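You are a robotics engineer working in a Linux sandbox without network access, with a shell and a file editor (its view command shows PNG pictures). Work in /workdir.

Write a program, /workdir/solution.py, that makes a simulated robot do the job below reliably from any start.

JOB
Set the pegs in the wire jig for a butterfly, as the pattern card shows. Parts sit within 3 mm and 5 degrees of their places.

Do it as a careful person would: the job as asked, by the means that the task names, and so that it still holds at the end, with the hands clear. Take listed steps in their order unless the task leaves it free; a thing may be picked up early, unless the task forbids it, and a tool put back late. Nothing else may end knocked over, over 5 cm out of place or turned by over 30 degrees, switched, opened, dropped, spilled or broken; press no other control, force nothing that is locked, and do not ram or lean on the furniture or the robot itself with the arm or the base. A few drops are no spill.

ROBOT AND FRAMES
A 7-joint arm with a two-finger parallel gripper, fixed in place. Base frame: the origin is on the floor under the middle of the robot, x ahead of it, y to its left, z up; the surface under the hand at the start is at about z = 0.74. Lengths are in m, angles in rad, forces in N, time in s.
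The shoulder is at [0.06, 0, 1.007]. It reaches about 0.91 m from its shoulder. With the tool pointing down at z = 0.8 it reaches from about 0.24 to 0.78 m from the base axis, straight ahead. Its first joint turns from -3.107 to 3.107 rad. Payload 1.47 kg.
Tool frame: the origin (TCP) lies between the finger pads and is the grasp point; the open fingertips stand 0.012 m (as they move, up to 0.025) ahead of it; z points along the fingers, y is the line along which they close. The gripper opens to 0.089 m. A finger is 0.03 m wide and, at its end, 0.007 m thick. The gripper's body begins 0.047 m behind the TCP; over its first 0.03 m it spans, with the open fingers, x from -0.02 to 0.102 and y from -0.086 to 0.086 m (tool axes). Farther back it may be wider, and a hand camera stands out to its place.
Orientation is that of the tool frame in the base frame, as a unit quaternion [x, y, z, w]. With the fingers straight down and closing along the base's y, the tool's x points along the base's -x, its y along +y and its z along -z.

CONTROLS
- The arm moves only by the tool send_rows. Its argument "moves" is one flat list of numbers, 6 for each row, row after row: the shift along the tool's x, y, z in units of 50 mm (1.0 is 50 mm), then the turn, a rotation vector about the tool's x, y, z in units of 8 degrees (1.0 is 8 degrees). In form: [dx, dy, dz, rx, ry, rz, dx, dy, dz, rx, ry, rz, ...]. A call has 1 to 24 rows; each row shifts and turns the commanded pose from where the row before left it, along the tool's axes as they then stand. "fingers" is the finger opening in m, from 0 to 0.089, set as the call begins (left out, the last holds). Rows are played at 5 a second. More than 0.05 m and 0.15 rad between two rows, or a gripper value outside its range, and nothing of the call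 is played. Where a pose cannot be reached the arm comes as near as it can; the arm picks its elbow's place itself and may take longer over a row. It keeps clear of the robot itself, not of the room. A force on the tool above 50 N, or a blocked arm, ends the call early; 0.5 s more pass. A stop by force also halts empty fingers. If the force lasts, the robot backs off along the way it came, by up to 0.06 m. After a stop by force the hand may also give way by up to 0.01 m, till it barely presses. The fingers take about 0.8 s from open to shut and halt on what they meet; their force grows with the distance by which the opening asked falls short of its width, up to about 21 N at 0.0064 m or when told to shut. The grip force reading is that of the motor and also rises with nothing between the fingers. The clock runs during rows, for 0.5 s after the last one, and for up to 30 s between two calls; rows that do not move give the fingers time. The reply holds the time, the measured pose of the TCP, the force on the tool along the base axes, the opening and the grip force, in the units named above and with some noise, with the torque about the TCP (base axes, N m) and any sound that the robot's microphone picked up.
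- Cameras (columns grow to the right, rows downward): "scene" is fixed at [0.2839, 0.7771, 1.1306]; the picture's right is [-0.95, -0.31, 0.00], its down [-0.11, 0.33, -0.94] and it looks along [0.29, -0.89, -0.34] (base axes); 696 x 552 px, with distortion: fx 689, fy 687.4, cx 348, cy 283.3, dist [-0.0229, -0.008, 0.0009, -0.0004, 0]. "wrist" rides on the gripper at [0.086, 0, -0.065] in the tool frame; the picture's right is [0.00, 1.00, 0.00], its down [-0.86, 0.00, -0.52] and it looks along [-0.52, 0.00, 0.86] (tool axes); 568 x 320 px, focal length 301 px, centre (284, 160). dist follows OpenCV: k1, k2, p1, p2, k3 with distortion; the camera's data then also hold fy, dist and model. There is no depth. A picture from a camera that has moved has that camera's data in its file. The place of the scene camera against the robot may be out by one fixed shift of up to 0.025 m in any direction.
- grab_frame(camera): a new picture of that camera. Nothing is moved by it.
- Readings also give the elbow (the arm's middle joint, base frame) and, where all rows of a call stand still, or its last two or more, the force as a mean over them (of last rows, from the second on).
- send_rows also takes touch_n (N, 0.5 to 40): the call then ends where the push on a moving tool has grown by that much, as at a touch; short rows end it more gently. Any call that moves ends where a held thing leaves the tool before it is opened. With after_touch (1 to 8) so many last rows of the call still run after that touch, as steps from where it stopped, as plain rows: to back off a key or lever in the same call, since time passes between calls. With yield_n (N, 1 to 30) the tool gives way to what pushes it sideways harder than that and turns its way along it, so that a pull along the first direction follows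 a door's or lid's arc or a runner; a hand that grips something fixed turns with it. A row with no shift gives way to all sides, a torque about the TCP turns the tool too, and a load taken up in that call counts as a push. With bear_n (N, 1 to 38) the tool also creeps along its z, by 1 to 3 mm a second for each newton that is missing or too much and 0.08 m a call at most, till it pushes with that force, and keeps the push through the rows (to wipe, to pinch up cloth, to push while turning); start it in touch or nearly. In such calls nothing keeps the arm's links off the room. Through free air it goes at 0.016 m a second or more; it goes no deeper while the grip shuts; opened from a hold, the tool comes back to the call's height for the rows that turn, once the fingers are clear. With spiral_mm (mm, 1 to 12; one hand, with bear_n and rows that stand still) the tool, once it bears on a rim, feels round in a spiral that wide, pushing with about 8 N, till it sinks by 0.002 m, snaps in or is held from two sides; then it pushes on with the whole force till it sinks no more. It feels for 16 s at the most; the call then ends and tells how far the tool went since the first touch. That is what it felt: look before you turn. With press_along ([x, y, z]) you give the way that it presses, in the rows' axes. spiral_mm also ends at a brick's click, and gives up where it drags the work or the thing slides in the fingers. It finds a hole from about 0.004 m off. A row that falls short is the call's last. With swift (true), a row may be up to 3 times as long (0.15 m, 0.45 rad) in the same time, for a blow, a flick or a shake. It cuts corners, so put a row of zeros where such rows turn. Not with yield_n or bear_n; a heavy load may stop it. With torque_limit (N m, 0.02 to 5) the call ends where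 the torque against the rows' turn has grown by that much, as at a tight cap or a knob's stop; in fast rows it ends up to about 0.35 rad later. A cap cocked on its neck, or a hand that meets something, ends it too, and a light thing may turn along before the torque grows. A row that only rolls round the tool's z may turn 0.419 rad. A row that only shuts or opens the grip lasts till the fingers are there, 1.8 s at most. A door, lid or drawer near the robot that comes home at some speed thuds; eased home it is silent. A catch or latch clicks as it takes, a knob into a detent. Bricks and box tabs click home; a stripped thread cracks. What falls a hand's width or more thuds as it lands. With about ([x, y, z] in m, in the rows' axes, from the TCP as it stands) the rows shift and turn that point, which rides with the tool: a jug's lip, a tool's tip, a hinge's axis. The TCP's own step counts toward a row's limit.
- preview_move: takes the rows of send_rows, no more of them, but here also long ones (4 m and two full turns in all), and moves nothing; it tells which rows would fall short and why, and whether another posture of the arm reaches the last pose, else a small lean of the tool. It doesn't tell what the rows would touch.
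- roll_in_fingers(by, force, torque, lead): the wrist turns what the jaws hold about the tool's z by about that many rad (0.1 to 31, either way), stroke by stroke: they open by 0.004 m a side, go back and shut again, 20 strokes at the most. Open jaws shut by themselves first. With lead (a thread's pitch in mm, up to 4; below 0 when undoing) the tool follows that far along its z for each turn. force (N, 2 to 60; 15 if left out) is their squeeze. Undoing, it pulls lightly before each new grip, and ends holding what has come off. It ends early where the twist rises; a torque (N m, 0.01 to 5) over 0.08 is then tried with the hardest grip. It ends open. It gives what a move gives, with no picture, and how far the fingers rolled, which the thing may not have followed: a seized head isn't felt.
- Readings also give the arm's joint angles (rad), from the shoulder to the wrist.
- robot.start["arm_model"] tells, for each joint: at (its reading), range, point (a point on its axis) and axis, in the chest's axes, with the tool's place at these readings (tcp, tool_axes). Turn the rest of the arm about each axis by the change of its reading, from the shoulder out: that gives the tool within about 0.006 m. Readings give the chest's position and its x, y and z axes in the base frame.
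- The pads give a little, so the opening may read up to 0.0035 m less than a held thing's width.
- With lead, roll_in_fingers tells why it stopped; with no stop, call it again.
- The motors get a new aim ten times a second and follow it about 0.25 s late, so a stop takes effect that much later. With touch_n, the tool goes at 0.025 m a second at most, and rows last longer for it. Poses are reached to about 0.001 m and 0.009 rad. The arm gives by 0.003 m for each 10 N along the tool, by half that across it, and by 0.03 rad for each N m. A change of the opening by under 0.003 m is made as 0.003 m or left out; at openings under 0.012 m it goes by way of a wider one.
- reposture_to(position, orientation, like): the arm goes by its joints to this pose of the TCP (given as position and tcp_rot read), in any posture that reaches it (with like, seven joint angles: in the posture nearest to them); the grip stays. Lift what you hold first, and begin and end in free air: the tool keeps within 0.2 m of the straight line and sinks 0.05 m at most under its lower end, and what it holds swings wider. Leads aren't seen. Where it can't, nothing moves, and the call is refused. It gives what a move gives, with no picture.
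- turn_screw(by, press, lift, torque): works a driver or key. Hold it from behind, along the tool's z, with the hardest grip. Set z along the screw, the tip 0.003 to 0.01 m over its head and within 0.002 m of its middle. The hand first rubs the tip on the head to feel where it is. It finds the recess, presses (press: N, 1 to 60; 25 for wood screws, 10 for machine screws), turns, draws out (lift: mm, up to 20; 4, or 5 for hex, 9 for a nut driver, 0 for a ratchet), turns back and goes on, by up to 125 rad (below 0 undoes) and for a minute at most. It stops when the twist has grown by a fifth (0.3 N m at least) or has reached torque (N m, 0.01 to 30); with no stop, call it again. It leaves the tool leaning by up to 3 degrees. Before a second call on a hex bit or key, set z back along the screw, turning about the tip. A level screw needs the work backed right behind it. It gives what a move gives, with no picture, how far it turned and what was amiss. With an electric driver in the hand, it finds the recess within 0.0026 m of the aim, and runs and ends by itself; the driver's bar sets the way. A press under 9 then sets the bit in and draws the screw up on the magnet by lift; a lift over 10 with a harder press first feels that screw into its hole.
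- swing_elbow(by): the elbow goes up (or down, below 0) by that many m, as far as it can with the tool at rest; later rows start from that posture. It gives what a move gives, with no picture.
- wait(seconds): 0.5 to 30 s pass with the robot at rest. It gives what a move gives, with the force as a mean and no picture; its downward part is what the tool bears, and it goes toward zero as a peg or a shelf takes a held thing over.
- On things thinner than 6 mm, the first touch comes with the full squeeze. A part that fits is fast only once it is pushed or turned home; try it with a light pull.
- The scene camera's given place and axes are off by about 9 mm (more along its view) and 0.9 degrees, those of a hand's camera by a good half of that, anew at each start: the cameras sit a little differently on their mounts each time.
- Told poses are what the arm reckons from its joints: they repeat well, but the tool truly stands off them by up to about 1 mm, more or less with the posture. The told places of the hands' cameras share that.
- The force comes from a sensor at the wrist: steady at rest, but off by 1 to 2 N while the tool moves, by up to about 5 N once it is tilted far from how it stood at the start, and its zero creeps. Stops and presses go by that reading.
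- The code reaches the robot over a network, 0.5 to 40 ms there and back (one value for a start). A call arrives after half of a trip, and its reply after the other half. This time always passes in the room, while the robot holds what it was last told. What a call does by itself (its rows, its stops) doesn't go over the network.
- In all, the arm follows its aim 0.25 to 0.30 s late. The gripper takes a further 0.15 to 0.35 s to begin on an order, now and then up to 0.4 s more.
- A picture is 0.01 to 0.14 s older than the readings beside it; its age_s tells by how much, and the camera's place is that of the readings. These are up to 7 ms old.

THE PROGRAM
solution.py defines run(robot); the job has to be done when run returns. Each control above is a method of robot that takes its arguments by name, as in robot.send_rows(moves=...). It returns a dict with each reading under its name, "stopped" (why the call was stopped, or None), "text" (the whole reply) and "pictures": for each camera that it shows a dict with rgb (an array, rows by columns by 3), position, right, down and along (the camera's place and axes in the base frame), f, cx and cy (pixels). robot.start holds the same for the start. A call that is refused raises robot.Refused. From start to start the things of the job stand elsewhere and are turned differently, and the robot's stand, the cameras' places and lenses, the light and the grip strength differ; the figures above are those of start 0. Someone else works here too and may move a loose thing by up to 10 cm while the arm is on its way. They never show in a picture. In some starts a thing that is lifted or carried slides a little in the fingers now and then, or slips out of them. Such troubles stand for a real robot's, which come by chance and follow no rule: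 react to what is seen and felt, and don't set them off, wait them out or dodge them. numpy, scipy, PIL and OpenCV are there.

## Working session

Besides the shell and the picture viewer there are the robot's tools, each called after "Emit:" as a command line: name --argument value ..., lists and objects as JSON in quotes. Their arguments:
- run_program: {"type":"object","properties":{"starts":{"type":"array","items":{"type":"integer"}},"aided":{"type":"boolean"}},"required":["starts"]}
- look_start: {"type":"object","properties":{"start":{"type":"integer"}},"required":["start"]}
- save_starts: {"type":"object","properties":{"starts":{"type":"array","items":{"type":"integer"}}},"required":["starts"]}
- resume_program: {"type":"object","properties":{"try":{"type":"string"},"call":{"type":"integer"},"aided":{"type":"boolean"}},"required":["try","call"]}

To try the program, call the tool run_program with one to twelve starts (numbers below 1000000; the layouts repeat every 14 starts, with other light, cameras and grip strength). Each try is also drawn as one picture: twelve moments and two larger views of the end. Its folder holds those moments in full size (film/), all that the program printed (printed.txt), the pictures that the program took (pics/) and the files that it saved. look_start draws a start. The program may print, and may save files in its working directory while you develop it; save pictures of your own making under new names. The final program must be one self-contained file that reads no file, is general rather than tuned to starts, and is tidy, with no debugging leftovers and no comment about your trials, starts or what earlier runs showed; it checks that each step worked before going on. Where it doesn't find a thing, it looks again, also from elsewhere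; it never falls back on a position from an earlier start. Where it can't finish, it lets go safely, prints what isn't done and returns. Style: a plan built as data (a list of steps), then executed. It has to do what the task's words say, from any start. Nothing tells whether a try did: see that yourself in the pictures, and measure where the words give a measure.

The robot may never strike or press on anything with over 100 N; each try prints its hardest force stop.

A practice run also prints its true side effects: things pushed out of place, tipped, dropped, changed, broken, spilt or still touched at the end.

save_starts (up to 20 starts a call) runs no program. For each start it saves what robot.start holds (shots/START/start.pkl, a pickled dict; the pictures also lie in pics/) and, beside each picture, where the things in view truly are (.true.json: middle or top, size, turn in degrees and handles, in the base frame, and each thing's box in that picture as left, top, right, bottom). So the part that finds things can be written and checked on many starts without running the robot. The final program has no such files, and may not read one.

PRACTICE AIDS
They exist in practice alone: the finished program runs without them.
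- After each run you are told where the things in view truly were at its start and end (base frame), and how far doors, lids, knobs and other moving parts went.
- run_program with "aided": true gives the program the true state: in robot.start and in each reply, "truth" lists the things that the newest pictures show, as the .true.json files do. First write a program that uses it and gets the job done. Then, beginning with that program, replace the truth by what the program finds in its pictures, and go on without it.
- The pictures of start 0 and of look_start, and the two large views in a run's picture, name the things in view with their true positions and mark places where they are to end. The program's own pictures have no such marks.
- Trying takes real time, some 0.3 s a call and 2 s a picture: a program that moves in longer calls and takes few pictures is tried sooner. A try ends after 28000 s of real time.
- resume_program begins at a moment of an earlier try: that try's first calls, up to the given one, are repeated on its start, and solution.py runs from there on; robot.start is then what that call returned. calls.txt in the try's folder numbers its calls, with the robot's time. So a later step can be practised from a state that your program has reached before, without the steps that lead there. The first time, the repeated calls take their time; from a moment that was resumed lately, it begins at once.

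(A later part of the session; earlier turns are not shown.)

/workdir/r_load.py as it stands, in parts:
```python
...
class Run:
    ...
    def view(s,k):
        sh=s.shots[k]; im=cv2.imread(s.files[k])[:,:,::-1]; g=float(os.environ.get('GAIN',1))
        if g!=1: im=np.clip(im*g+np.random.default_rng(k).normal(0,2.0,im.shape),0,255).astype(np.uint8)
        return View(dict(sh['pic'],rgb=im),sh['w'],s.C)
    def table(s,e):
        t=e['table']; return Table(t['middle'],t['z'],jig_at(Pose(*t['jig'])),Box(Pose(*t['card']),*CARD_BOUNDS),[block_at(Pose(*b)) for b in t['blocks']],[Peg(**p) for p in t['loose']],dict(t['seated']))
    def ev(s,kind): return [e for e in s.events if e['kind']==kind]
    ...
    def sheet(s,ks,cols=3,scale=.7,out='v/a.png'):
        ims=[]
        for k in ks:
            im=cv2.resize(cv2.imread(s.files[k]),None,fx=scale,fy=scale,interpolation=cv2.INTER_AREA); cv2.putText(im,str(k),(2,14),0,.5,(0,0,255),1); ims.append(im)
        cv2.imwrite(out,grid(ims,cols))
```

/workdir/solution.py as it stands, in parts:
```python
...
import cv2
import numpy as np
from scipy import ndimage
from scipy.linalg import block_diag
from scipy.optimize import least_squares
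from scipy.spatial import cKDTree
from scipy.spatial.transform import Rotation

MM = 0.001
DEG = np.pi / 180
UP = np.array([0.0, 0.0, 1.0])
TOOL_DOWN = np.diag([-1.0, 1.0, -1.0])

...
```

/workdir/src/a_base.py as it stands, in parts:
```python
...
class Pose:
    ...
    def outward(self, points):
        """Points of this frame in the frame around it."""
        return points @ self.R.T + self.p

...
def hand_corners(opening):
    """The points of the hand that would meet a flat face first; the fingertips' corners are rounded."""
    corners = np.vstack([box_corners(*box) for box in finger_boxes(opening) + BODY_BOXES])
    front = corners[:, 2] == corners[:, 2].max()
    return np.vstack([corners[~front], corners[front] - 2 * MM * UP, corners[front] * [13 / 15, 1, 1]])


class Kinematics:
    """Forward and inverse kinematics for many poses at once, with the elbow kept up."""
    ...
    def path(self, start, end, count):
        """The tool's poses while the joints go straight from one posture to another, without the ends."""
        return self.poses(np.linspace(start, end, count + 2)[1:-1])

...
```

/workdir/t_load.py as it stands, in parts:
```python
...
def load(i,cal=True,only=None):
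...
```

Emit:
run_program --starts '[123,105,140,141,142,143,144,145,147,148]' --aided true

```text
start 123: the program ran to its end; ended at 1100 s after 658 calls; force stops 0; side effects: none; picture: runs/027_start123/film.png
truly, at the start (base frame, m): wire jig middle [0.597, 0.157, 0.748], turned -8.0 degrees; yellow jig peg middle [0.704, 0.349, 0.755], turned 40.0 degrees; yellow jig peg middle [0.587, -0.242, 0.755], turned -104.0 degrees; blue jig peg middle [0.713, -0.124, 0.755], turned 162.0 degrees; blue jig peg middle [0.528, 0.297, 0.755], turned 4.0 degrees; red jig peg middle [0.628, 0.511, 0.748], turned 179.0 degrees; red jig peg middle [0.564, -0.134, 0.755], turned -178.0 degrees; red jig peg middle [0.662, 0.51, 0.755], turned 72.0 degrees; red jig peg middle [0.666, -0.13, 0.763], turned -90.0 degrees; black jig peg middle [0.562, 0.471, 0.755], turned -87.0 degrees; black jig peg middle [0.582, -0.012, 0.755], turned -66.0 degrees; black jig peg middle [0.567, 0.41, 0.755], turned 12.0 degrees; black jig peg middle [0.715, -0.026, 0.745], turned 107.0 degrees; black jig peg middle [0.564, 0.377, 0.755], turned -100.0 degrees; black jig peg middle [0.568, -0.058, 0.745], turned -89.0 degrees
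truly, at the end (base frame, m): wire jig middle [0.597, 0.157, 0.748], turned -8.0 degrees; yellow jig peg middle [0.665, 0.169, 0.761], turned 35.0 degrees; yellow jig peg middle [0.534, 0.188, 0.761], turned 5.0 degrees; blue jig peg middle [0.547, 0.12, 0.761], turned -124.0 degrees; blue jig peg middle [0.634, 0.108, 0.761], turned -140.0 degrees; red jig peg middle [0.681, 0.123, 0.761], turned -148.0 degrees; red jig peg middle [0.588, 0.092, 0.761], turned 178.0 degrees; red jig peg middle [0.6, 0.179, 0.761], turned 94.0 degrees; red jig peg middle [0.506, 0.148, 0.761], turned -30.0 degrees; black jig peg middle [0.619, 0.154, 0.761], turned -145.0 degrees; black jig peg middle [0.575, 0.16, 0.761], turned 26.0 degrees; black jig peg middle [0.585, 0.225, 0.761], turned -29.0 degrees; black jig peg middle [0.519, 0.235, 0.761], turned -170.0 degrees; black jig peg middle [0.628, 0.219, 0.761], turned -120.0 degrees; black jig peg middle [0.693, 0.21, 0.761], turned 91.0 degrees; pale peg block middle [0.638, 0.39, 0.749], turned -90.0 degrees
Looking again: the arm was stopped on its way (the held thing left the tool; the commanded pose is now the measured one).
Looking again: the yellow peg isn't seen to stand in H5.
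All pegs stand in the jig as the card shows.

start 105: the program ran to its end; ended at 2695 s after 1381 calls; force stops 0; side effects: none; picture: runs/027_start105/film.png
truly, at the start (base frame, m): wire jig middle [0.658, -0.02, 0.748], turned -90.0 degrees; yellow jig peg middle [0.666, 0.24, 0.763], turned -90.0 degrees; yellow jig peg middle [0.707, -0.178, 0.754], turned 83.0 degrees; blue jig peg middle [0.666, -0.34, 0.763], turned -90.0 degrees; blue jig peg middle [0.758, 0.32, 0.755], turned -5.0 degrees; red jig peg middle [0.608, 0.315, 0.763], turned -90.0 degrees; red jig peg middle [0.711, -0.401, 0.755], turned -99.0 degrees; red jig peg middle [0.562, 0.215, 0.755], turned -70.0 degrees; red jig peg middle [0.715, -0.311, 0.755], turned 171.0 degrees; black jig peg middle [0.605, 0.36, 0.745], turned 172.0 degrees; black jig peg middle [0.564, -0.284, 0.755], turned 13.0 degrees; black jig peg middle [0.576, 0.337, 0.755], turned -5.0 degrees; black jig peg middle [0.563, -0.235, 0.755], turned 141.0 degrees; black jig peg middle [0.709, 0.269, 0.755], turned -4.0 degrees; black jig peg middle [0.712, -0.254, 0.755], turned -170.0 degrees; dark peg block middle [0.638, -0.28, 0.749], turned -90.0 degrees
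truly, at the end (base frame, m): wire jig middle [0.658, -0.02, 0.748], turned -90.0 degrees; yellow jig peg middle [0.68, 0.046, 0.761], turned -118.0 degrees; yellow jig peg middle [0.68, -0.086, 0.761], turned -93.0 degrees; blue jig peg middle [0.295, -0.533, 0.753], turned -36.0 degrees; blue jig peg middle [0.614, 0.024, 0.761], turned 5.0 degrees; red jig peg middle [0.68, -0.019, 0.761], turned -105.0 degrees; red jig peg middle [0.636, 0.068, 0.761], turned -76.0 degrees; red jig peg middle [0.592, -0.02, 0.761], turned -109.0 degrees; black jig peg middle [0.724, -0.108, 0.761], turned 85.0 degrees; black jig peg middle [0.724, -0.042, 0.761], turned 16.0 degrees; black jig peg middle [0.658, -0.042, 0.761], turned -32.0 degrees; black jig peg middle [0.658, 0.002, 0.761], turned -170.0 degrees; black jig peg middle [0.724, 0.069, 0.761], turned -28.0 degrees; black jig peg middle [0.724, 0.002, 0.761], turned -141.0 degrees; pale peg block middle [0.637, 0.24, 0.749], turned -90.0 degrees; pattern card middle [0.929, 0.053, 0.873], turned -91.0 degrees
Looking again: the red peg has moved.
Looking again: there is no way to bring the blue peg to G2.
Not done: blue in G2, red in J3

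start 140: the program ran to its end; ended at 1028 s after 574 calls; force stops 0; side effects: none; picture: runs/027_start140/film.png
truly, at the start (base frame, m): wire jig middle [0.575, 0.012, 0.748], turned -172.0 degrees; yellow jig peg middle [0.654, 0.235, 0.755], turned -58.0 degrees; yellow jig peg middle [0.613, -0.392, 0.755], turned 173.0 degrees; blue jig peg middle [0.625, -0.158, 0.755], turned -51.0 degrees; blue jig peg middle [0.545, 0.357, 0.755], turned -50.0 degrees; red jig peg middle [0.649, 0.35, 0.755], turned 117.0 degrees; red jig peg middle [0.663, -0.276, 0.755], turned 52.0 degrees; red jig peg middle [0.616, 0.18, 0.763], turned -90.0 degrees; red jig peg middle [0.518, -0.274, 0.748], turned 87.0 degrees; black jig peg middle [0.513, 0.313, 0.755], turned 140.0 degrees; black jig peg middle [0.518, -0.241, 0.755], turned -126.0 degrees; black jig peg middle [0.518, 0.223, 0.745], turned 93.0 degrees; black jig peg middle [0.518, -0.354, 0.745], turned 89.0 degrees; black jig peg middle [0.661, 0.174, 0.755], turned 23.0 degrees; black jig peg middle [0.518, -0.311, 0.755], turned -21.0 degrees; dark peg block middle [0.588, -0.28, 0.749], turned -90.0 degrees
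truly, at the end (base frame, m): wire jig middle [0.574, 0.012, 0.748], turned -172.0 degrees; yellow jig peg middle [0.512, -0.02, 0.761], turned -146.0 degrees; yellow jig peg middle [0.643, 0.0, 0.761], turned -158.0 degrees; blue jig peg middle [0.524, 0.049, 0.761], turned -27.0 degrees; blue jig peg middle [0.612, 0.062, 0.761], turned -133.0 degrees; red jig peg middle [0.565, 0.077, 0.761], turned 119.0 degrees; red jig peg middle [0.659, 0.046, 0.761], turned 89.0 degrees; red jig peg middle [0.578, -0.01, 0.761], turned -126.0 degrees; red jig peg middle [0.484, 0.021, 0.761], turned -153.0 degrees; black jig peg middle [0.596, 0.015, 0.761], turned 28.0 degrees; black jig peg middle [0.562, -0.056, 0.761], turned -99.0 degrees; black jig peg middle [0.497, -0.066, 0.761], turned -144.0 degrees; black jig peg middle [0.671, -0.04, 0.761], turned 140.0 degrees; black jig peg middle [0.553, 0.009, 0.761], turned -179.0 degrees; black jig peg middle [0.605, -0.05, 0.761], turned -20.0 degrees; pale peg block middle [0.588, 0.24, 0.749], turned -90.0 degrees
Looking again: there is no way to bring the black peg to J7.
All pegs stand in the jig as the card shows.

start 141: the program ran to its end; ended at 733 s after 453 calls; force stops 0; side effects: none; picture: runs/027_start141/film.png
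truly, at the start (base frame, m): wire jig middle [0.616, 0.05, 0.748], turned -4.0 degrees; yellow jig peg middle [0.719, 0.248, 0.754], turned -16.0 degrees; yellow jig peg middle [0.694, -0.112, 0.754], turned 102.0 degrees; blue jig peg middle [0.666, -0.29, 0.763], turned -90.0 degrees; blue jig peg middle [0.642, 0.403, 0.755], turned 12.0 degrees; red jig peg middle [0.693, 0.412, 0.755], turned 108.0 degrees; red jig peg middle [0.713, -0.289, 0.755], turned -153.0 degrees; red jig peg middle [0.566, 0.364, 0.755], turned 20.0 degrees; red jig peg middle [0.568, -0.219, 0.755], turned -55.0 degrees; black jig peg middle [0.567, 0.261, 0.745], turned -102.0 degrees; black jig peg middle [0.608, -0.155, 0.763], turned -90.0 degrees; black jig peg middle [0.585, 0.169, 0.745], turned -176.0 degrees; black jig peg middle [0.71, -0.328, 0.755], turned 55.0 degrees; black jig peg middle [0.712, 0.36, 0.755], turned -25.0 degrees; black jig peg middle [0.563, -0.128, 0.755], turned -131.0 degrees; dark peg block middle [0.638, -0.23, 0.749], turned -90.0 degrees
truly, at the end (base frame, m): wire jig middle [0.616, 0.05, 0.748], turned -4.0 degrees; yellow jig peg middle [0.552, 0.077, 0.761], turned -94.0 degrees; yellow jig peg middle [0.683, 0.067, 0.761], turned 94.0 degrees; blue jig peg middle [0.569, 0.01, 0.761], turned -71.0 degrees; blue jig peg middle [0.656, 0.003, 0.761], turned -7.0 degrees; red jig peg middle [0.618, 0.073, 0.761], turned 121.0 degrees; red jig peg middle [0.702, 0.022, 0.761], turned -110.0 degrees; red jig peg middle [0.526, 0.035, 0.761], turned -46.0 degrees; red jig peg middle [0.611, -0.016, 0.761], turned -48.0 degrees; black jig peg middle [0.709, 0.109, 0.761], turned 128.0 degrees; black jig peg middle [0.599, 0.118, 0.761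], turned -54.0 degrees; black jig peg middle [0.594, 0.052, 0.761], turned 164.0 degrees; black jig peg middle [0.643, 0.115, 0.761], turned 115.0 degrees; black jig peg middle [0.534, 0.123, 0.761], turned -78.0 degrees; black jig peg middle [0.638, 0.049, 0.761], turned -162.0 degrees; pale peg block middle [0.638, 0.29, 0.749], turned -90.0 degrees
All pegs stand in the jig as the card shows.

start 142: the program ran to its end; ended at 774 s after 469 calls; force stops 0; side effects: none; picture: runs/027_start142/film.png
truly, at the start (base frame, m): wire jig middle [0.708, 0.03, 0.748], turned -90.0 degrees; yellow jig peg middle [0.612, 0.312, 0.755], turned -160.0 degrees; yellow jig peg middle [0.615, -0.275, 0.754], turned -129.0 degrees; blue jig peg middle [0.615, -0.174, 0.755], turned 86.0 degrees; blue jig peg middle [0.617, 0.364, 0.755], turned -81.0 degrees; red jig peg middle [0.636, 0.168, 0.755], turned 14.0 degrees; red jig peg middle [0.62, -0.34, 0.755], turned -122.0 degrees; red jig peg middle [0.774, 0.248, 0.748], turned -88.0 degrees; red jig peg middle [0.762, -0.235, 0.755], turned -108.0 degrees; black jig peg middle [0.62, 0.222, 0.755], turned 102.0 degrees; black jig peg middle [0.656, -0.347, 0.755], turned 128.0 degrees; black jig peg middle [0.675, 0.178, 0.755], turned 44.0 degrees; black jig peg middle [0.759, -0.143, 0.755], turned -121.0 degrees; black jig peg middle [0.624, 0.266, 0.755], turned -146.0 degrees; black jig peg middle [0.647, -0.111, 0.755], turned 57.0 degrees; dark peg block middle [0.688, -0.23, 0.749], turned -90.0 degrees
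truly, at the end (base frame, m): wire jig middle [0.662, 0.022, 0.748], turned -92.0 degrees; yellow jig peg middle [0.686, 0.088, 0.761], turned -158.0 degrees; yellow jig peg middle [0.681, -0.044, 0.761], turned -24.0 degrees; blue jig peg middle [0.619, 0.068, 0.761], turned 119.0 degrees; blue jig peg middle [0.616, -0.02, 0.761], turned -139.0 degrees; red jig peg middle [0.683, 0.022, 0.761], turned -59.0 degrees; red jig peg middle [0.596, 0.025, 0.761], turned -61.0 degrees; red jig peg middle [0.637, -0.065, 0.761], turned -147.0 degrees; red jig peg middle [0.643, 0.111, 0.761], turned -112.0 degrees; black jig peg middle [0.727, -0.002, 0.761], turned 53.0 degrees; black jig peg middle [0.725, -0.068, 0.761], turned 172.0 degrees; black jig peg middle [0.728, 0.042, 0.761], turned 33.0 degrees; black jig peg middle [0.731, 0.108, 0.761], turned -98.0 degrees; black jig peg middle [0.661, 0.001, 0.761], turned -168.0 degrees; black jig peg middle [0.663, 0.045, 0.761], turned 83.0 degrees; pale peg block middle [0.696, 0.3, 0.749], turned -89.0 degrees
Looking again: the camera couldn't be calibrated on the jig.
All pegs stand in the jig as the card shows.

start 143: the program ran to its end; ended at 836 s after 499 calls; force stops 0; side effects: none; picture: runs/027_start143/film.png
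truly, at the start (base frame, m): wire jig middle [0.608, 0.03, 0.748], turned -90.0 degrees; yellow jig peg middle [0.522, 0.27, 0.755], turned 99.0 degrees; yellow jig peg middle [0.673, -0.17, 0.755], turned -122.0 degrees; blue jig peg middle [0.512, -0.249, 0.755], turned -169.0 degrees; blue jig peg middle [0.641, 0.175, 0.755], turned -167.0 degrees; red jig peg middle [0.558, 0.365, 0.763], turned -90.0 degrees; red jig peg middle [0.671, -0.245, 0.748], turned 76.0 degrees; red jig peg middle [0.521, 0.214, 0.755], turned 88.0 degrees; red jig peg middle [0.628, -0.243, 0.763], turned -95.0 degrees; black jig peg middle [0.664, 0.302, 0.755], turned 41.0 degrees; black jig peg middle [0.512, -0.16, 0.755], turned -67.0 degrees; black jig peg middle [0.678, 0.227, 0.745], turned -88.0 degrees; black jig peg middle [0.665, -0.297, 0.745], turned -89.0 degrees; black jig peg middle [0.513, 0.331, 0.755], turned 79.0 degrees; black jig peg middle [0.534, -0.12, 0.755], turned -81.0 degrees; dark peg block middle [0.6, -0.24, 0.749], turned -95.0 degrees
truly, at the end (base frame, m): wire jig middle [0.608, 0.03, 0.748], turned -90.0 degrees; yellow jig peg middle [0.63, -0.036, 0.761], turned 73.0 degrees; yellow jig peg middle [0.63, 0.097, 0.761], turned -110.0 degrees; blue jig peg middle [0.564, -0.014, 0.761], turned -125.0 degrees; blue jig peg middle [0.564, 0.075, 0.761], turned 160.0 degrees; red jig peg middle [0.542, 0.03, 0.761], turned -92.0 degrees; red jig peg middle [0.586, -0.058, 0.761], turned 41.0 degrees; red jig peg middle [0.63, 0.03, 0.761], turned -99.0 degrees; red jig peg middle [0.586, 0.119, 0.761], turned -39.0 degrees; black jig peg middle [0.608, 0.053, 0.761], turned 24.0 degrees; black jig peg middle [0.608, 0.009, 0.761], turned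 -31.0 degrees; black jig peg middle [0.674, 0.119, 0.761], turned -89.0 degrees; black jig peg middle [0.674, -0.058, 0.761], turned -89.0 degrees; black jig peg middle [0.674, 0.052, 0.761], turned 25.0 degrees; black jig peg middle [0.674, 0.008, 0.761], turned -89.0 degrees; pattern card middle [0.852, 0.105, 0.873], turned -96.0 degrees
All pegs stand in the jig as the card shows.

start 144: the program ran to its end; ended at 739 s after 432 calls; force stops 0; side effects: none; picture: runs/027_start144/film.png
truly, at the start (base frame, m): wire jig middle [0.608, 0.03, 0.748], turned -90.0 degrees; yellow jig peg middle [0.616, 0.29, 0.763], turned -90.0 degrees; yellow jig peg middle [0.663, -0.128, 0.755], turned 103.0 degrees; blue jig peg middle [0.664, -0.23, 0.755], turned -178.0 degrees; blue jig peg middle [0.581, 0.411, 0.755], turned -78.0 degrees; red jig peg middle [0.656, 0.199, 0.755], turned -6.0 degrees; red jig peg middle [0.518, -0.317, 0.755], turned 119.0 degrees; red jig peg middle [0.658, 0.336, 0.748], turned -84.0 degrees; red jig peg middle [0.66, -0.349, 0.755], turned -70.0 degrees; black jig peg middle [0.539, 0.404, 0.755], turned 72.0 degrees; black jig peg middle [0.516, -0.134, 0.745], turned -101.0 degrees; black jig peg middle [0.569, 0.171, 0.755], turned -87.0 degrees; black jig peg middle [0.516, -0.203, 0.755], turned 51.0 degrees; black jig peg middle [0.523, 0.226, 0.755], turned 165.0 degrees; black jig peg middle [0.512, -0.261, 0.755], turned -178.0 degrees; dark peg block middle [0.588, -0.23, 0.749], turned -90.0 degrees
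truly, at the end (base frame, m): wire jig middle [0.606, 0.029, 0.748], turned -90.0 degrees; yellow jig peg middle [0.628, 0.095, 0.761], turned -113.0 degrees; yellow jig peg middle [0.628, -0.037, 0.761], turned 85.0 degrees; blue jig peg middle [0.562, -0.015, 0.761], turned -155.0 degrees; blue jig peg middle [0.562, 0.073, 0.761], turned -155.0 degrees; red jig peg middle [0.628, 0.029, 0.761], turned -4.0 degrees; red jig peg middle [0.54, 0.029, 0.761], turned 122.0 degrees; red jig peg middle [0.584, -0.058, 0.761], turned -147.0 degrees; red jig peg middle [0.583, 0.118, 0.761], turned -62.0 degrees; black jig peg middle [0.672, 0.007, 0.761], turned 30.0 degrees; black jig peg middle [0.672, -0.058, 0.761], turned -161.0 degrees; black jig peg middle [0.606, 0.051, 0.761], turned -98.0 degrees; black jig peg middle [0.606, 0.007, 0.761], turned 99.0 degrees; black jig peg middle [0.672, 0.118, 0.761], turned 175.0 degrees; black jig peg middle [0.672, 0.051, 0.761], turned -125.0 degrees; pattern card middle [0.836, 0.056, 0.873], turned -91.0 degrees
All pegs stand in the jig as the card shows.

start 145: the program ran to its end; ended at 1194 s after 688 calls; force stops 0; side effects: none; picture: runs/027_start145/film.png
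truly, at the start (base frame, m): wire jig middle [0.558, 0.04, 0.748], turned 180.0 degrees; yellow jig peg middle [0.603, 0.178, 0.755], turned -130.0 degrees; yellow jig peg middle [0.658, -0.159, 0.754], turned 154.0 degrees; blue jig peg middle [0.694, -0.292, 0.755], turned -10.0 degrees; blue jig peg middle [0.604, 0.419, 0.752], turned 5.0 degrees; red jig peg middle [0.503, 0.326, 0.748], turned -98.0 degrees; red jig peg middle [0.568, -0.348, 0.755], turned -161.0 degrees; red jig peg middle [0.513, 0.199, 0.748], turned -89.0 degrees; red jig peg middle [0.513, -0.165, 0.755], turned 108.0 degrees; black jig peg middle [0.664, 0.322, 0.755], turned 56.0 degrees; black jig peg middle [0.568, -0.119, 0.755], turned 101.0 degrees; black jig peg middle [0.665, 0.278, 0.755], turned -135.0 degrees; black jig peg middle [0.518, -0.223, 0.745], turned 88.0 degrees; black jig peg middle [0.515, 0.269, 0.755], turned 97.0 degrees; black jig peg middle [0.614, -0.109, 0.755], turned 173.0 degrees; dark peg block middle [0.588, -0.23, 0.749], turned -90.0 degrees
truly, at the end (base frame, m): wire jig middle [0.558, 0.04, 0.748], turned 180.0 degrees; yellow jig peg middle [0.492, 0.018, 0.761], turned -50.0 degrees; yellow jig peg middle [0.624, 0.018, 0.761], turned 120.0 degrees; blue jig peg middle [0.514, 0.084, 0.761], turned -49.0 degrees; blue jig peg middle [0.602, 0.084, 0.761], turned -94.0 degrees; red jig peg middle [0.646, 0.062, 0.761], turned -63.0 degrees; red jig peg middle [0.558, 0.018, 0.761], turned -169.0 degrees; red jig peg middle [0.47, 0.062, 0.761], turned -63.0 degrees; red jig peg middle [0.558, 0.106, 0.761], turned 169.0 degrees; black jig peg middle [0.47, -0.026, 0.761], turned 101.0 degrees; black jig peg middle [0.58, -0.026,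 0.761], turned 118.0 degrees; black jig peg middle [0.536, -0.026, 0.761], turned -174.0 degrees; black jig peg middle [0.646, -0.026, 0.761], turned -64.0 degrees; black jig peg middle [0.536, 0.04, 0.761], turned 60.0 degrees; black jig peg middle [0.58, 0.04, 0.761], turned -168.0 degrees; pale peg block middle [0.588, 0.29, 0.749], turned -90.0 degrees
Looking again: the arm was stopped on its way (the held thing left the tool; the commanded pose is now the measured one).
Looking again: the black peg isn't rightly between the fingers.
All pegs stand in the jig as the card shows.

start 147: the program ran to its end; ended at 757 s after 452 calls; force stops 0; side effects: none; picture: runs/027_start147/film.png
truly, at the start (base frame, m): wire jig middle [0.658, -0.02, 0.748], turned -90.0 degrees; yellow jig peg middle [0.666, 0.24, 0.763], turned -90.0 degrees; yellow jig peg middle [0.707, -0.178, 0.754], turned 83.0 degrees; blue jig peg middle [0.666, -0.34, 0.763], turned -90.0 degrees; blue jig peg middle [0.758, 0.32, 0.755], turned -5.0 degrees; red jig peg middle [0.608, 0.315, 0.763], turned -90.0 degrees; red jig peg middle [0.711, -0.401, 0.755], turned -99.0 degrees; red jig peg middle [0.562, 0.215, 0.755], turned -70.0 degrees; red jig peg middle [0.715, -0.311, 0.755], turned 171.0 degrees; black jig peg middle [0.605, 0.36, 0.745], turned 172.0 degrees; black jig peg middle [0.564, -0.284, 0.755], turned 13.0 degrees; black jig peg middle [0.576, 0.337, 0.755], turned -5.0 degrees; black jig peg middle [0.563, -0.235, 0.755], turned 141.0 degrees; black jig peg middle [0.709, 0.269, 0.755], turned -4.0 degrees; black jig peg middle [0.712, -0.254, 0.755], turned -170.0 degrees; pale peg block middle [0.638, 0.24, 0.749], turned -90.0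 degrees
truly, at the end (base frame, m): wire jig middle [0.658, -0.02, 0.748], turned -90.0 degrees; yellow jig peg middle [0.68, 0.046, 0.761], turned -119.0 degrees; yellow jig peg middle [0.68, -0.085, 0.761], turned 63.0 degrees; blue jig peg middle [0.614, 0.024, 0.761], turned -26.0 degrees; blue jig peg middle [0.614, -0.064, 0.761], turned 19.0 degrees; red jig peg middle [0.636, -0.108, 0.761], turned -157.0 degrees; red jig peg middle [0.636, 0.069, 0.761], turned -87.0 degrees; red jig peg middle [0.68, -0.019, 0.761], turned 111.0 degrees; red jig peg middle [0.592, -0.019, 0.761], turned -142.0 degrees; black jig peg middle [0.724, -0.108, 0.761], turned 84.0 degrees; black jig peg middle [0.724, 0.069, 0.761], turned 78.0 degrees; black jig peg middle [0.724, -0.042, 0.761], turned -36.0 degrees; black jig peg middle [0.658, -0.041, 0.761], turned 178.0 degrees; black jig peg middle [0.724, 0.003, 0.761], turned -32.0 degrees; black jig peg middle [0.658, 0.002, 0.761], turned -161.0 degrees; pale peg block middle [0.637, 0.24, 0.749], turned -90.0 degrees
All pegs stand in the jig as the card shows.

start 148: the program ran to its end; ended at 931 s after 544 calls; force stops 0; side effects: none; picture: runs/027_start148/film.png
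truly, at the start (base frame, m): wire jig middle [0.708, 0.03, 0.748], turned -90.0 degrees; yellow jig peg middle [0.668, 0.177, 0.755], turned -151.0 degrees; yellow jig peg middle [0.617, -0.352, 0.755], turned 112.0 degrees; blue jig peg middle [0.613, -0.169, 0.755], turned -28.0 degrees; blue jig peg middle [0.713, 0.44, 0.755], turned 124.0 degrees; red jig peg middle [0.761, 0.176, 0.755], turned -32.0 degrees; red jig peg middle [0.612, -0.265, 0.755], turned 107.0 degrees; red jig peg middle [0.616, 0.224, 0.755], turned -92.0 degrees; red jig peg middle [0.618, -0.297, 0.755], turned 89.0 degrees; black jig peg middle [0.614, 0.406, 0.755], turned 152.0 degrees; black jig peg middle [0.746, -0.35, 0.755], turned 32.0 degrees; black jig peg middle [0.726, 0.18, 0.755], turned 173.0 degrees; black jig peg middle [0.664, -0.351, 0.755], turned -103.0 degrees; black jig peg middle [0.764, 0.22, 0.755], turned -17.0 degrees; black jig peg middle [0.724, -0.111, 0.755], turned 86.0 degrees; dark peg block middle [0.688, -0.23, 0.749], turned -90.0 degrees
truly, at the end (base frame, m): wire jig middle [0.708, 0.03, 0.748], turned -90.0 degrees; yellow jig peg middle [0.73, 0.096, 0.761], turned -152.0 degrees; yellow jig peg middle [0.73, -0.036, 0.761], turned 161.0 degrees; blue jig peg middle [0.664, 0.075, 0.761], turned 8.0 degrees; blue jig peg middle [0.664, -0.014, 0.761], turned 177.0 degrees; red jig peg middle [0.686, 0.118, 0.761], turned -40.0 degrees; red jig peg middle [0.642, 0.03, 0.761], turned 159.0 degrees; red jig peg middle [0.686, -0.057, 0.761], turned -103.0 degrees; red jig peg middle [0.73, 0.031, 0.761], turned 108.0 degrees; black jig peg middle [0.708, 0.009, 0.761], turned 146.0 degrees; black jig peg middle [0.774, 0.118, 0.761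], turned 84.0 degrees; black jig peg middle [0.774, -0.057, 0.761], turned 86.0 degrees; black jig peg middle [0.774, 0.008, 0.761], turned -47.0 degrees; black jig peg middle [0.774, 0.053, 0.761], turned -26.0 degrees; black jig peg middle [0.708, 0.052, 0.761], turned 106.0 degrees; pale peg block middle [0.688, 0.29, 0.749], turned -90.0 degrees
Looking again: the red peg has moved.
Looking again: the black peg isn't seen to stand in J7.
All pegs stand in the jig as the card shows.
```

```bash
cd /workdir; grep -vE "lowered| press|held x" runs/027_start105/log.txt | cut -c1-150 | tail -42; cat > t_tr.py <<'EOF'
import pickle,sys,numpy as np
# where the loose things were seen (truth), by shot
d=pickle.load(open(f'runs/{sys.argv[1]}/data.pkl','rb')); seen=[]
for k,s in enumerate(d['shots']):
    for t in s['truth']:
        if any(w in t['name'] for w in sys.argv[2].split(',')) and t['centre'][2]<.79 and not any(n==t['name'] and np.linalg.norm(np.subtract(c,t['centre']))<.003 for n,c in seen):
            seen.append((t['name'],t['centre']))
            if k>23: print(k,t['name'],t['centre'],t.get('tilt'),s['who'][-3:])
EOF
python3 t_tr.py 027_start105 red,blue
```

```text
 606  618 #107 inspect red [ 758. -475.  747.] t90 moved [-0.2 -0.4 -0.3] err [-0.8 -1.1 -1. ] tilt 90/90 s0.97
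 607  618 #107   plan c4.1 x-10.0 y0.0 z19.5 g30.0 -> red [ 487. -300.  759.] t0 lean 60>30
 616  632 #108   picked x-9.8 y0.0 z19.8 g30.0 w 0.016
 637  656 #111 inspect red [ 486. -301.  759.] t0 moved [-1.2 -0.9  0.5] err [-0.8 -0.3 -0.9] tilt 0/0 s0.97
 638  656 #111   plan c0.3 x0.0 y0.0 z22.5 g0.0 -> red [636.  68. 767.] t0 lean 0>0
 645  669 #112   picked x-0.2 y0.0 z22.4 g0.0 w 0.016
 657  681 #114   done A3 err [-0.7  0.  -0.8] tilt 0/0
 664  687 #116 inspect black [605. 364. 744.] t90 moved [-0.1  0.5 -0.4] err [-1.  -0.9 -0.6] tilt 90/90 s0.89
 667  687 #116   plan c1.1 x0.0 y0.0 z21.4 g90.0 -> black [487. 260. 745.] t90 lean 0>0
 677  702 #117   picked x-0.1 y0.0 z20.9 g90.0 w 0.0107
 696  726 #120 inspect black [487. 259. 744.] t90 moved [-0.1 -0.   0.2] err [-0.4  0.2 -0.6] tilt 90/90 s0.89
 699  726 #120   plan c6.5 x-8.0 y0.0 z27.4 g30.0 -> black [ 723. -108.  767.] t0 lean 60>30
 708  742 #121   picked x-8.1 y0.0 z27.9 g30.0 w 0.0107
 752  776 #122   SPIRAL [-0.4 -1.6 -5.1] None
 758  781 #123   done J7 err [-1.5  0.4 -1. ] tilt 0/0
 768  794 #125 inspect blue [758. 319. 751.] t180 moved [ 0.1  0.2 -0.4] err [-0.4 -1.   0.8] tilt 180/180 s0.94
 769  794 #125   plan c3.1 x-4.0 y0.0 z23.4 g120.0 -> blue [487. 260. 752.] t90 lean 60>30
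 777  805 #126   picked x-4.4 y0.0 z23.5 g120.0 w 0.0248
 798  828 #129 inspect blue [489. 258. 753.] t90 moved [ 2.1 -1.7  0.5] err [-0.3 -0.1 -0.5] tilt 90/90 s0.95
 799  828 #129   plan c3.7 x0.0 y0.0 z25.4 g30.0 -> blue [612.  24. 767.] t0 lean 60>30
 808  842 #130   picked x-0.2 y0.0 z25.5 g30.0 w 0.0244
 838  861 #131   SPIRAL [-1.9  0.2 -8.1] stopped in row 2: it sank and bears again, or is h
 843  866 #132   done C2 err [ 0.2 -1.2 -1.5] tilt 0/0
 955  974 #162 survey seated 12 blocks 2 loose 0 
1080 1103 #192 survey seated 12 blocks 2 loose 0 
1186 1237 #222 survey seated 12 blocks 2 loose 0 
1341 1360 #252 survey seated 12 blocks 2 loose 0 
1455 1489 #282 survey seated 12 blocks 2 loose 0 
1603 1624 #312 survey seated 12 blocks 2 loose 0 
1768 1752 #342 survey seated 12 blocks 2 loose 0 
1912 1891 #372 survey seated 12 blocks 2 loose 0 
2012 2021 #402 survey seated 12 blocks 2 loose 1 blu51
2026 2056 #404 inspect blue [ 296. -530.  753.] t90 moved [-2.9 -1.1 -2.7] err [-1.9 -0.6 -0.5] tilt 90/90 s0.91
2050 2056 #404   plan None
2050 2056 #404   CLEARING None
2050 2056 #404 TROUBLE there is no way to bring the blue peg to G2
2155 2193 #434 survey seated 12 blocks 2 loose 0 
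2254 2328 #464 survey seated 12 blocks 2 loose 0 
2340 2445 #494 survey seated 12 blocks 2 loose 0 
2432 2568 #524 survey seated 12 blocks 2 loose 0 
2516 2694 #554 survey seated 12 blocks 2 loose 0 
2516 2694 #554 end 12 refused 4
44 blue jig peg [0.299, -0.537, 0.753] 90 ['inspect', 'inspect', 'look']
44 red jig peg [1.04, -0.389, 0.748] 90 ['inspect', 'inspect', 'look']
45 blue jig peg [0.295, -0.533, 0.753] 90 ['inspect', 'inspect', 'look']
46 red jig peg [0.762, -0.478, 0.748] 90 ['carry_out', 'g', 'pick']
86 red jig peg [0.68, -0.019, 0.761] 0 ['carry_out', 'g', 'insert']
91 red jig peg [0.592, -0.02, 0.761] 0 ['carry_out', 'g', 'insert']
110 red jig peg [0.487, -0.301, 0.755] 0 ['inspect', 'inspect', 'look']
114 red jig peg [0.636, 0.068, 0.761] 0 ['carry_out', 'g', 'insert']
128 blue jig peg [0.491, 0.263, 0.753] 90 ['inspect', 'inspect', 'look']
132 blue jig peg [0.614, 0.024, 0.761] 0 ['carry_out', 'g', 'insert']
```

View /workdir/runs/027_start105/film.png

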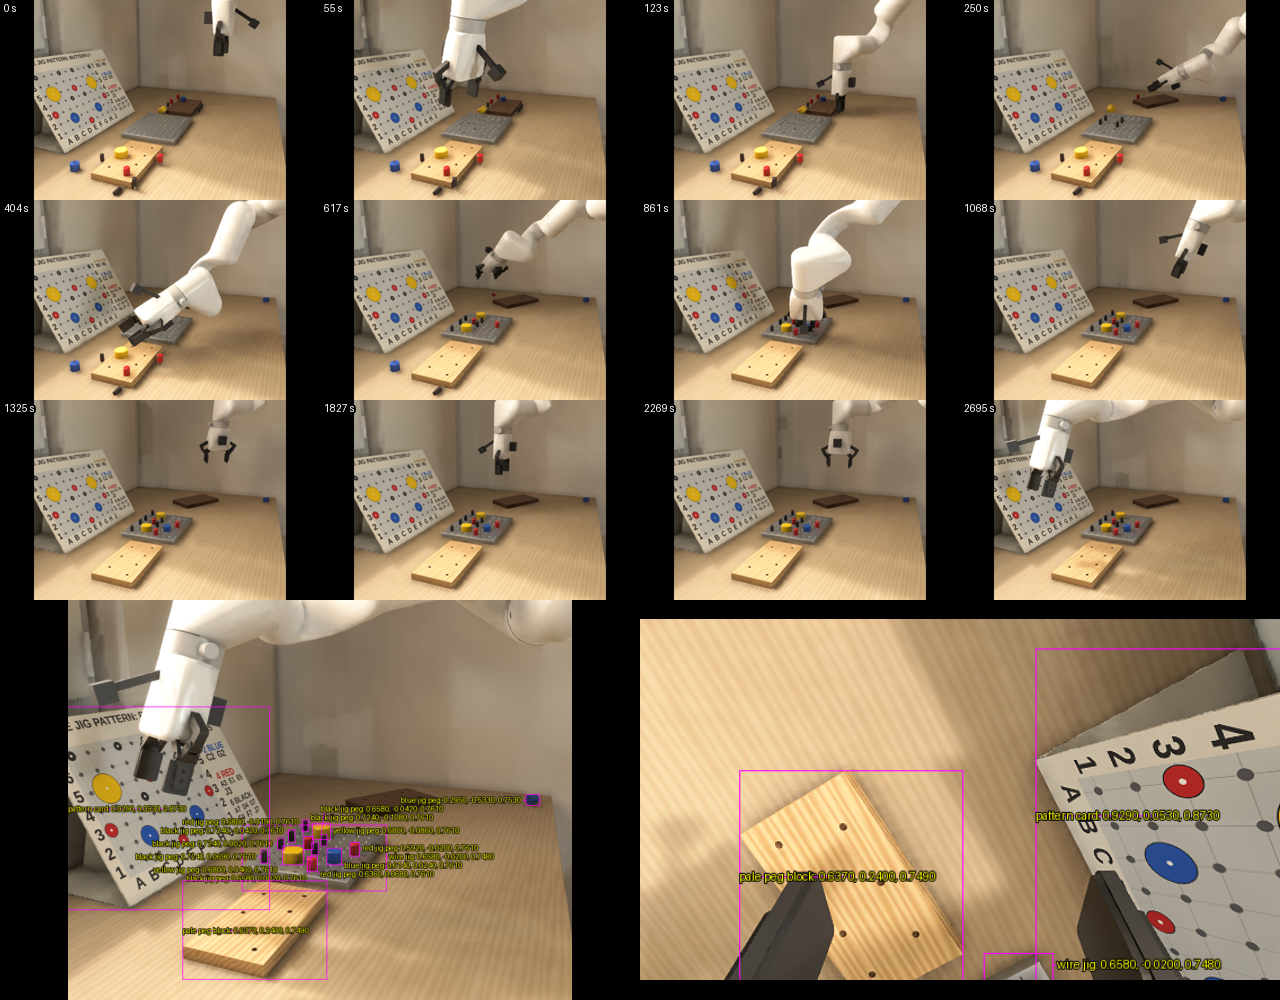

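```bash
cd /workdir && grep -vE " press|held x" runs/027_start105/log.txt | cut -c1-150 | sed -n 2,34p; python3 - <<'EOF'
import pickle,numpy as np
d=pickle.load(open('runs/027_start105/data.pkl','rb')); last=None
for k,s in enumerate(d['shots'][:60]):
    T=[t for t in s['truth'] if t['name']=='dark peg block']
    if T and k>20: print(k,T[0]['centre'],T[0]['yaw'],s['who'][-2:],[(t['name'][:3],t['centre']) for t in s['truth'] if 'jig peg' in t['name'] and t['centre'][1]<-.15 and t['name'][:3] in('red','blu')] if 38<k<48 else '')
EOF
```

```text
 164   87 #23 survey seated 0 blocks 2 loose 14 yel33 yel0 blu0 blu179 red0 red0 red0 red0 bla0 bla0 bla0 bla89 bla0 bla0
 176  112 #25 inspect black [ 562. -235.  759.] t0 moved [ 0.2 -0.5 -0.4] err [-0.6 -0.4 -1.4] tilt 0/0 s0.90
 179  112 #25   plan c0.5 x4.0 y0.0 z22.4 g0.0 -> black [658.   2. 767.] t0 lean 0>0
 184  124 #26   picked x3.8 y0.0 z22.3 g0.0 w 0.0107
 191  133 #27   lowered [ 0.2 -0.2 -1.1] [-0.6 -0.3  0.6] True
 194  138 #28   done D4 err [-0.8  0.2 -0.3] tilt 0/0
 202  148 #30 inspect black [576. 337. 758.] t0 moved [ 0.5  0.1 -0.8] err [-0.2 -0.2 -1.8] tilt 0/0 s0.82
 211  148 #30   plan c2.8 x4.0 y0.0 z24.4 g30.0 -> black [657. -42. 768.] t0 lean 30>30
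 217  161 #31   picked x3.9 y0.0 z24.5 g30.0 w 0.0107
 223  171 #32   lowered [ 0.6 -0.3 -0.7] [-2.2 -0.1  1.3] True
 227  176 #33   done F4 err [-0.5 -0.3 -1. ] tilt 0/0
 231  182 #35 inspect black [ 711. -254.  758.] t0 moved [-0.1  0.2 -0.8] err [-1.5 -0.4 -2. ] tilt 0/0 s0.87
 234  182 #35   plan c0.5 x4.0 y0.0 z22.4 g0.0 -> black [723.   2. 767.] t0 lean 0>0
 240  197 #36   picked x3.6 y0.0 z22.1 g0.0 w 0.0107
 247  206 #37   lowered [ 0.3  0.  -1.5] [ 0.3 -0.2  1.8] False
 250  211 #38   done D7 err [-0.8 -0.3 -0.5] tilt 0/0
 256  218 #40 inspect black [ 563. -284.  759.] t0 moved [-0.  -0.3 -0.3] err [-0.9 -0.4 -1.3] tilt 0/0 s0.74
 258  218 #40   plan c0.6 x4.0 y0.0 z22.4 g0.0 -> black [723. -42. 768.] t0 lean 0>0
 264  231 #41   picked x3.8 y0.0 z21.8 g0.0 w 0.0107
 271  240 #42   lowered [ 0.6  0.2 -0.8] [ 0.  -0.4  0.7] True
 274  246 #43   done F7 err [-1.  -0.1 -0.8] tilt 0/0
 281  254 #45 inspect red [ 710. -401.  760.] t0 moved [0.1 0.1 0.5] err [-1.4  0.   0.3] tilt 0/0 s0.97
 284  254 #45   plan c1.0 x-8.0 y0.0 z21.5 g-15.0 -> red [679. -20. 767.] t0 lean 15>15
 287  261 #46 TROUBLE the red peg has moved
 416  380 #76 survey seated 4 blocks 2 loose 8 yel89 yel0 blu179 red0 red0 red89 bla90 bla0
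 428  409 #78 inspect black [708. 268. 758.] t0 moved [ 0.2  0.3 -0.5] err [-0.9 -0.7 -1.8] tilt 0/0 s0.86
 431  409 #78   plan c0.9 x4.0 y0.0 z22.4 g0.0 -> black [724.  68. 767.] t0 lean 0>0
 436  422 #79   picked x3.9 y0.0 z22.8 g0.0 w 0.0107
 441  428 #80   lowered [ 0.2 -0.7  6.4] [-0.4 -0.7  0.1] True
 447  437 #81   done A7 err [-0.8 -0.6 -0.1] tilt 0/0
 453  444 #83 inspect red [607. 315. 767.] t0 moved [-0.   0.4 -0.4] err [-0.9  0.2 -0.5] tilt 0/0 s0.94
 455  444 #83   plan c0.8 x-4.0 y0.0 z21.5 g0.0 -> red [679. -20. 768.] t0 lean 0>0
 461  456 #84   picked x-3.7 y0.0 z21.5 g0.0 w 0.016
21 [0.638, -0.28, 0.749] -90.0 ['look_from', 'look'] 
22 [0.638, -0.28, 0.749] -90.0 ['look_from', 'look'] 
23 [0.638, -0.28, 0.749] -90.0 ['look_from', 'look'] 
24 [0.638, -0.28, 0.749] -90.0 ['inspect', 'look'] 
25 [0.638, -0.28, 0.749] -90.0 ['inspect', 'look'] 
26 [0.638, -0.28, 0.749] -90.0 ['g', 'pick'] 
32 [0.638, -0.28, 0.749] -90.0 ['aim_at', 'hover'] 
33 [0.638, -0.28, 0.749] -90.0 ['g', 'insert'] 
34 [0.638, -0.28, 0.749] -90.0 ['inspect', 'look'] 
35 [0.638, -0.28, 0.749] -90.0 ['inspect', 'look'] 
36 [0.638, -0.28, 0.749] -90.0 ['g', 'pick'] 
39 [0.638, -0.28, 0.749] -90.0 ['inspect', 'look'] [('blu', [0.666, -0.34, 0.763]), ('red', [0.711, -0.401, 0.755]), ('red', [0.715, -0.311, 0.755])]
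40 [0.638, -0.28, 0.749] -90.0 ['inspect', 'look'] [('blu', [0.666, -0.34, 0.763]), ('red', [0.711, -0.401, 0.755]), ('red', [0.715, -0.311, 0.755])]
41 [0.638, -0.28, 0.749] -90.0 ['g', 'pick'] [('blu', [0.666, -0.34, 0.763]), ('red', [0.711, -0.401, 0.755]), ('red', [0.715, -0.311, 0.755])]
44 [0.617, -0.395, 0.749] -125.0 ['inspect', 'look'] [('blu', [0.299, -0.537, 0.753]), ('red', [0.711, -0.401, 0.755]), ('red', [1.04, -0.389, 0.748])]
45 [0.617, -0.395, 0.749] -125.0 ['inspect', 'look'] [('blu', [0.295, -0.533, 0.753]), ('red', [0.711, -0.401, 0.755]), ('red', [1.04, -0.389, 0.748])]
46 [0.617, -0.395, 0.749] -125.0 ['g', 'pick'] [('blu', [0.295, -0.533, 0.753]), ('red', [0.762, -0.478, 0.748]), ('red', [1.04, -0.389, 0.748])]
56 [0.617, -0.395, 0.749] -125.0 ['look_from', 'look'] 
57 [0.617, -0.395, 0.749] -125.0 ['look_from', 'look'] 
58 [0.617, -0.395, 0.749] -125.0 ['look_from', 'look'] 
59 [0.617, -0.395, 0.749] -125.0 ['look_from', 'look'] 
```

```bash
cd /workdir && awk '$2>226 && $2<256' runs/027_start105/calls.txt | tr '\n' ';'; ls runs/027_start105 runs/027_start105/film; cat > t_k.py <<'EOF'
from r_load import *
r=Run('027_start105'); kin=Kinematics(r.d['start']); tb=r.table(r.ev('survey')[0])
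for k in range(40,47): v=r.view(k); print(k,r.shots[k]['q'],v.tool.p,v.tool.R[:,2],r.shots[k]['w'])
for a,b in ((41,42),(43,44)):
    qa,qb=r.shots[a]['q'],r.shots[b]['q']
    for p in kin.path(qa,qb,9): print(a,p.p,'low %.3f'%(p.outward(hand_corners(.089))[:,2].min()-tb.z))
r.sheet([41,42,43,44,45,46],3,.8)
EOF
python3 t_k.py
```

```text
127 226.5 s send_rows;128 228.1 s send_rows;129 229.8 s send_rows;130 230.9 s send_rows;131 233.1 s reposture_to;132 233.4 s grab_frame;133 235.0 s send_rows;134 236.9 s send_rows;135 240.1 s send_rows;136 241.7 s send_rows;137 242.6 s send_rows;138 243.5 s send_rows;139 245.6 s send_rows;140 245.9 s grab_frame;141 249.5 s reposture_to;142 249.8 s grab_frame;143 252.1 s reposture_to;144 253.9 s reposture_to;145 254.2 s grab_frame;runs/027_start105:
calls.txt
data.pkl
film
film.png
log.txt
pics
printed.txt
solution.py

runs/027_start105/film:
00_0s.png
01_55s.png
02_123s.png
03_250s.png
04_404s.png
05_617s.png
06_861s.png
07_1068s.png
08_1325s.png
09_1827s.png
10_2269s.png
11_2695s.png
40 [-0.53  0.51 -0.02  1.75  0.24  0.9   1.4 ] [ 0.57 -0.27  0.83] [ 0.09  0.15 -0.99] 0.0888
41 [-0.53  0.53  0.02  1.78 -0.01  0.82 -0.45] [ 0.56 -0.28  0.81] [ 0. -0. -1.] 0.0888
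42 [-0.06  0.79 -0.01  1.26  0.01  1.09 -0.07] [ 0.72 -0.04  0.84] [ 0. -0. -1.] 0.0107
43 [-0.06  0.81 -0.    1.28  0.01  1.06 -0.06] [ 0.72 -0.04  0.82] [ 0. -0. -1.] 0.0888
44 [-0.93  1.07 -0.02  1.33 -1.49 -0.78  0.88] [ 0.63 -0.4   0.82] [ 0.87  0.   -0.5 ] 0.0888
45 [-0.21  1.02 -0.01  1.2  -1.23  1.1   2.08] [ 0.71 -0.33  0.82] [-0.   -0.87 -0.5 ] 0.0888
46 [-0.53  1.1  -0.01  0.87 -0.09  0.93  0.36] [ 0.71 -0.4   0.81] [ 0.17 -0.2  -0.97] 0.0888
41 [ 0.58 -0.27  0.82] low 0.064
41 [ 0.6  -0.25  0.82] low 0.067
41 [ 0.62 -0.23  0.82] low 0.070
41 [ 0.64 -0.2   0.82] low 0.073
41 [ 0.66 -0.18  0.83] low 0.076
41 [ 0.67 -0.15  0.83] low 0.078
41 [ 0.69 -0.13  0.83] low 0.081
41 [ 0.7  -0.1   0.84] low 0.084
41 [ 0.71 -0.07  0.84] low 0.087
43 [ 0.75 -0.13  0.82] low 0.063
43 [ 0.77 -0.2   0.83] low 0.062
43 [ 0.78 -0.27  0.84] low 0.066
43 [ 0.78 -0.32  0.84] low 0.072
43 [ 0.78 -0.36  0.85] low 0.077
43 [ 0.76 -0.39  0.85] low 0.079
43 [ 0.74 -0.41  0.85] low 0.078
43 [ 0.72 -0.41  0.84] low 0.073
43 [ 0.68 -0.41  0.83] low 0.066
```

View /workdir/v/a.png

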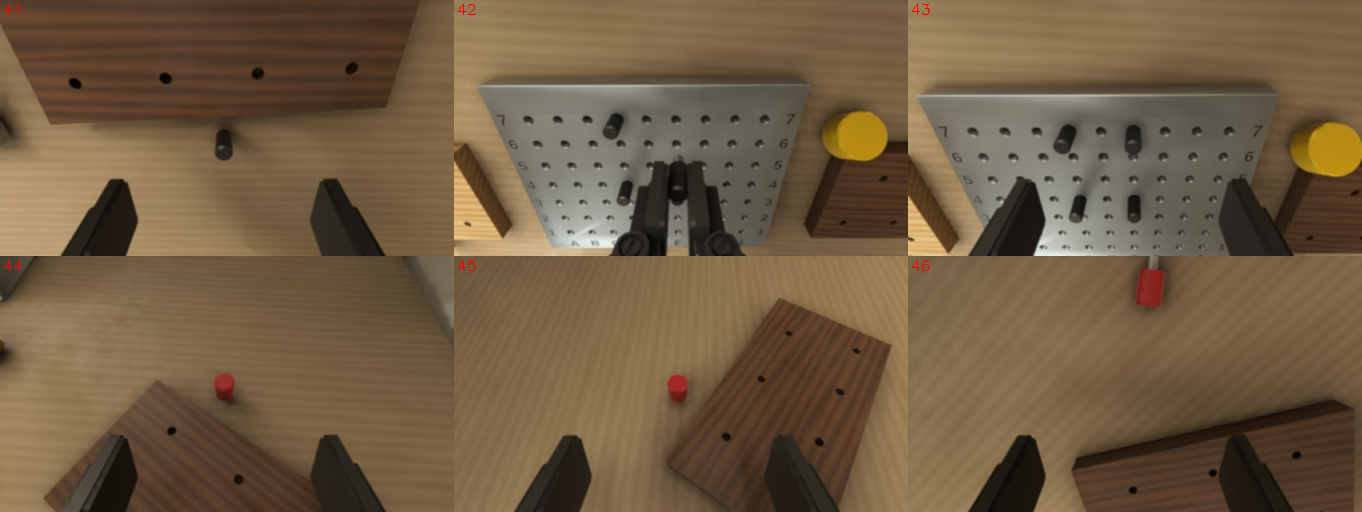

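```bash
cd /workdir && cp solution.py /tmp/sol_v6.py && python3 - <<'EOF'
from r_load import *
r=Run('027_start105'); v=r.view(44); a=r.view(43)
src='''
import numpy as np
P=%r; Q=%r; J=%r
def show(robot,tag):
    g=robot.grab_frame(camera="scene"); print(tag,[(t['name'][:4],t['centre']) for t in g.get('truth',[]) if t['centre'][1]<-.15])
def run(robot):
    show(robot,'before'); t=robot.wait(seconds=.5)
    print(t['time'],t['joint angles'])
    r=robot.reposture_to(position=P,orientation=Q,like=J); print(r['text'])
    robot.wait(seconds=2); show(robot,'after')
''' % (v.tool.p.tolist(),Rotation.from_matrix(v.tool.R).as_quat().tolist(),r.shots[44]['q'].tolist())
open('solution.py','w').write(src)
EOF
```

```text
(no output)
```

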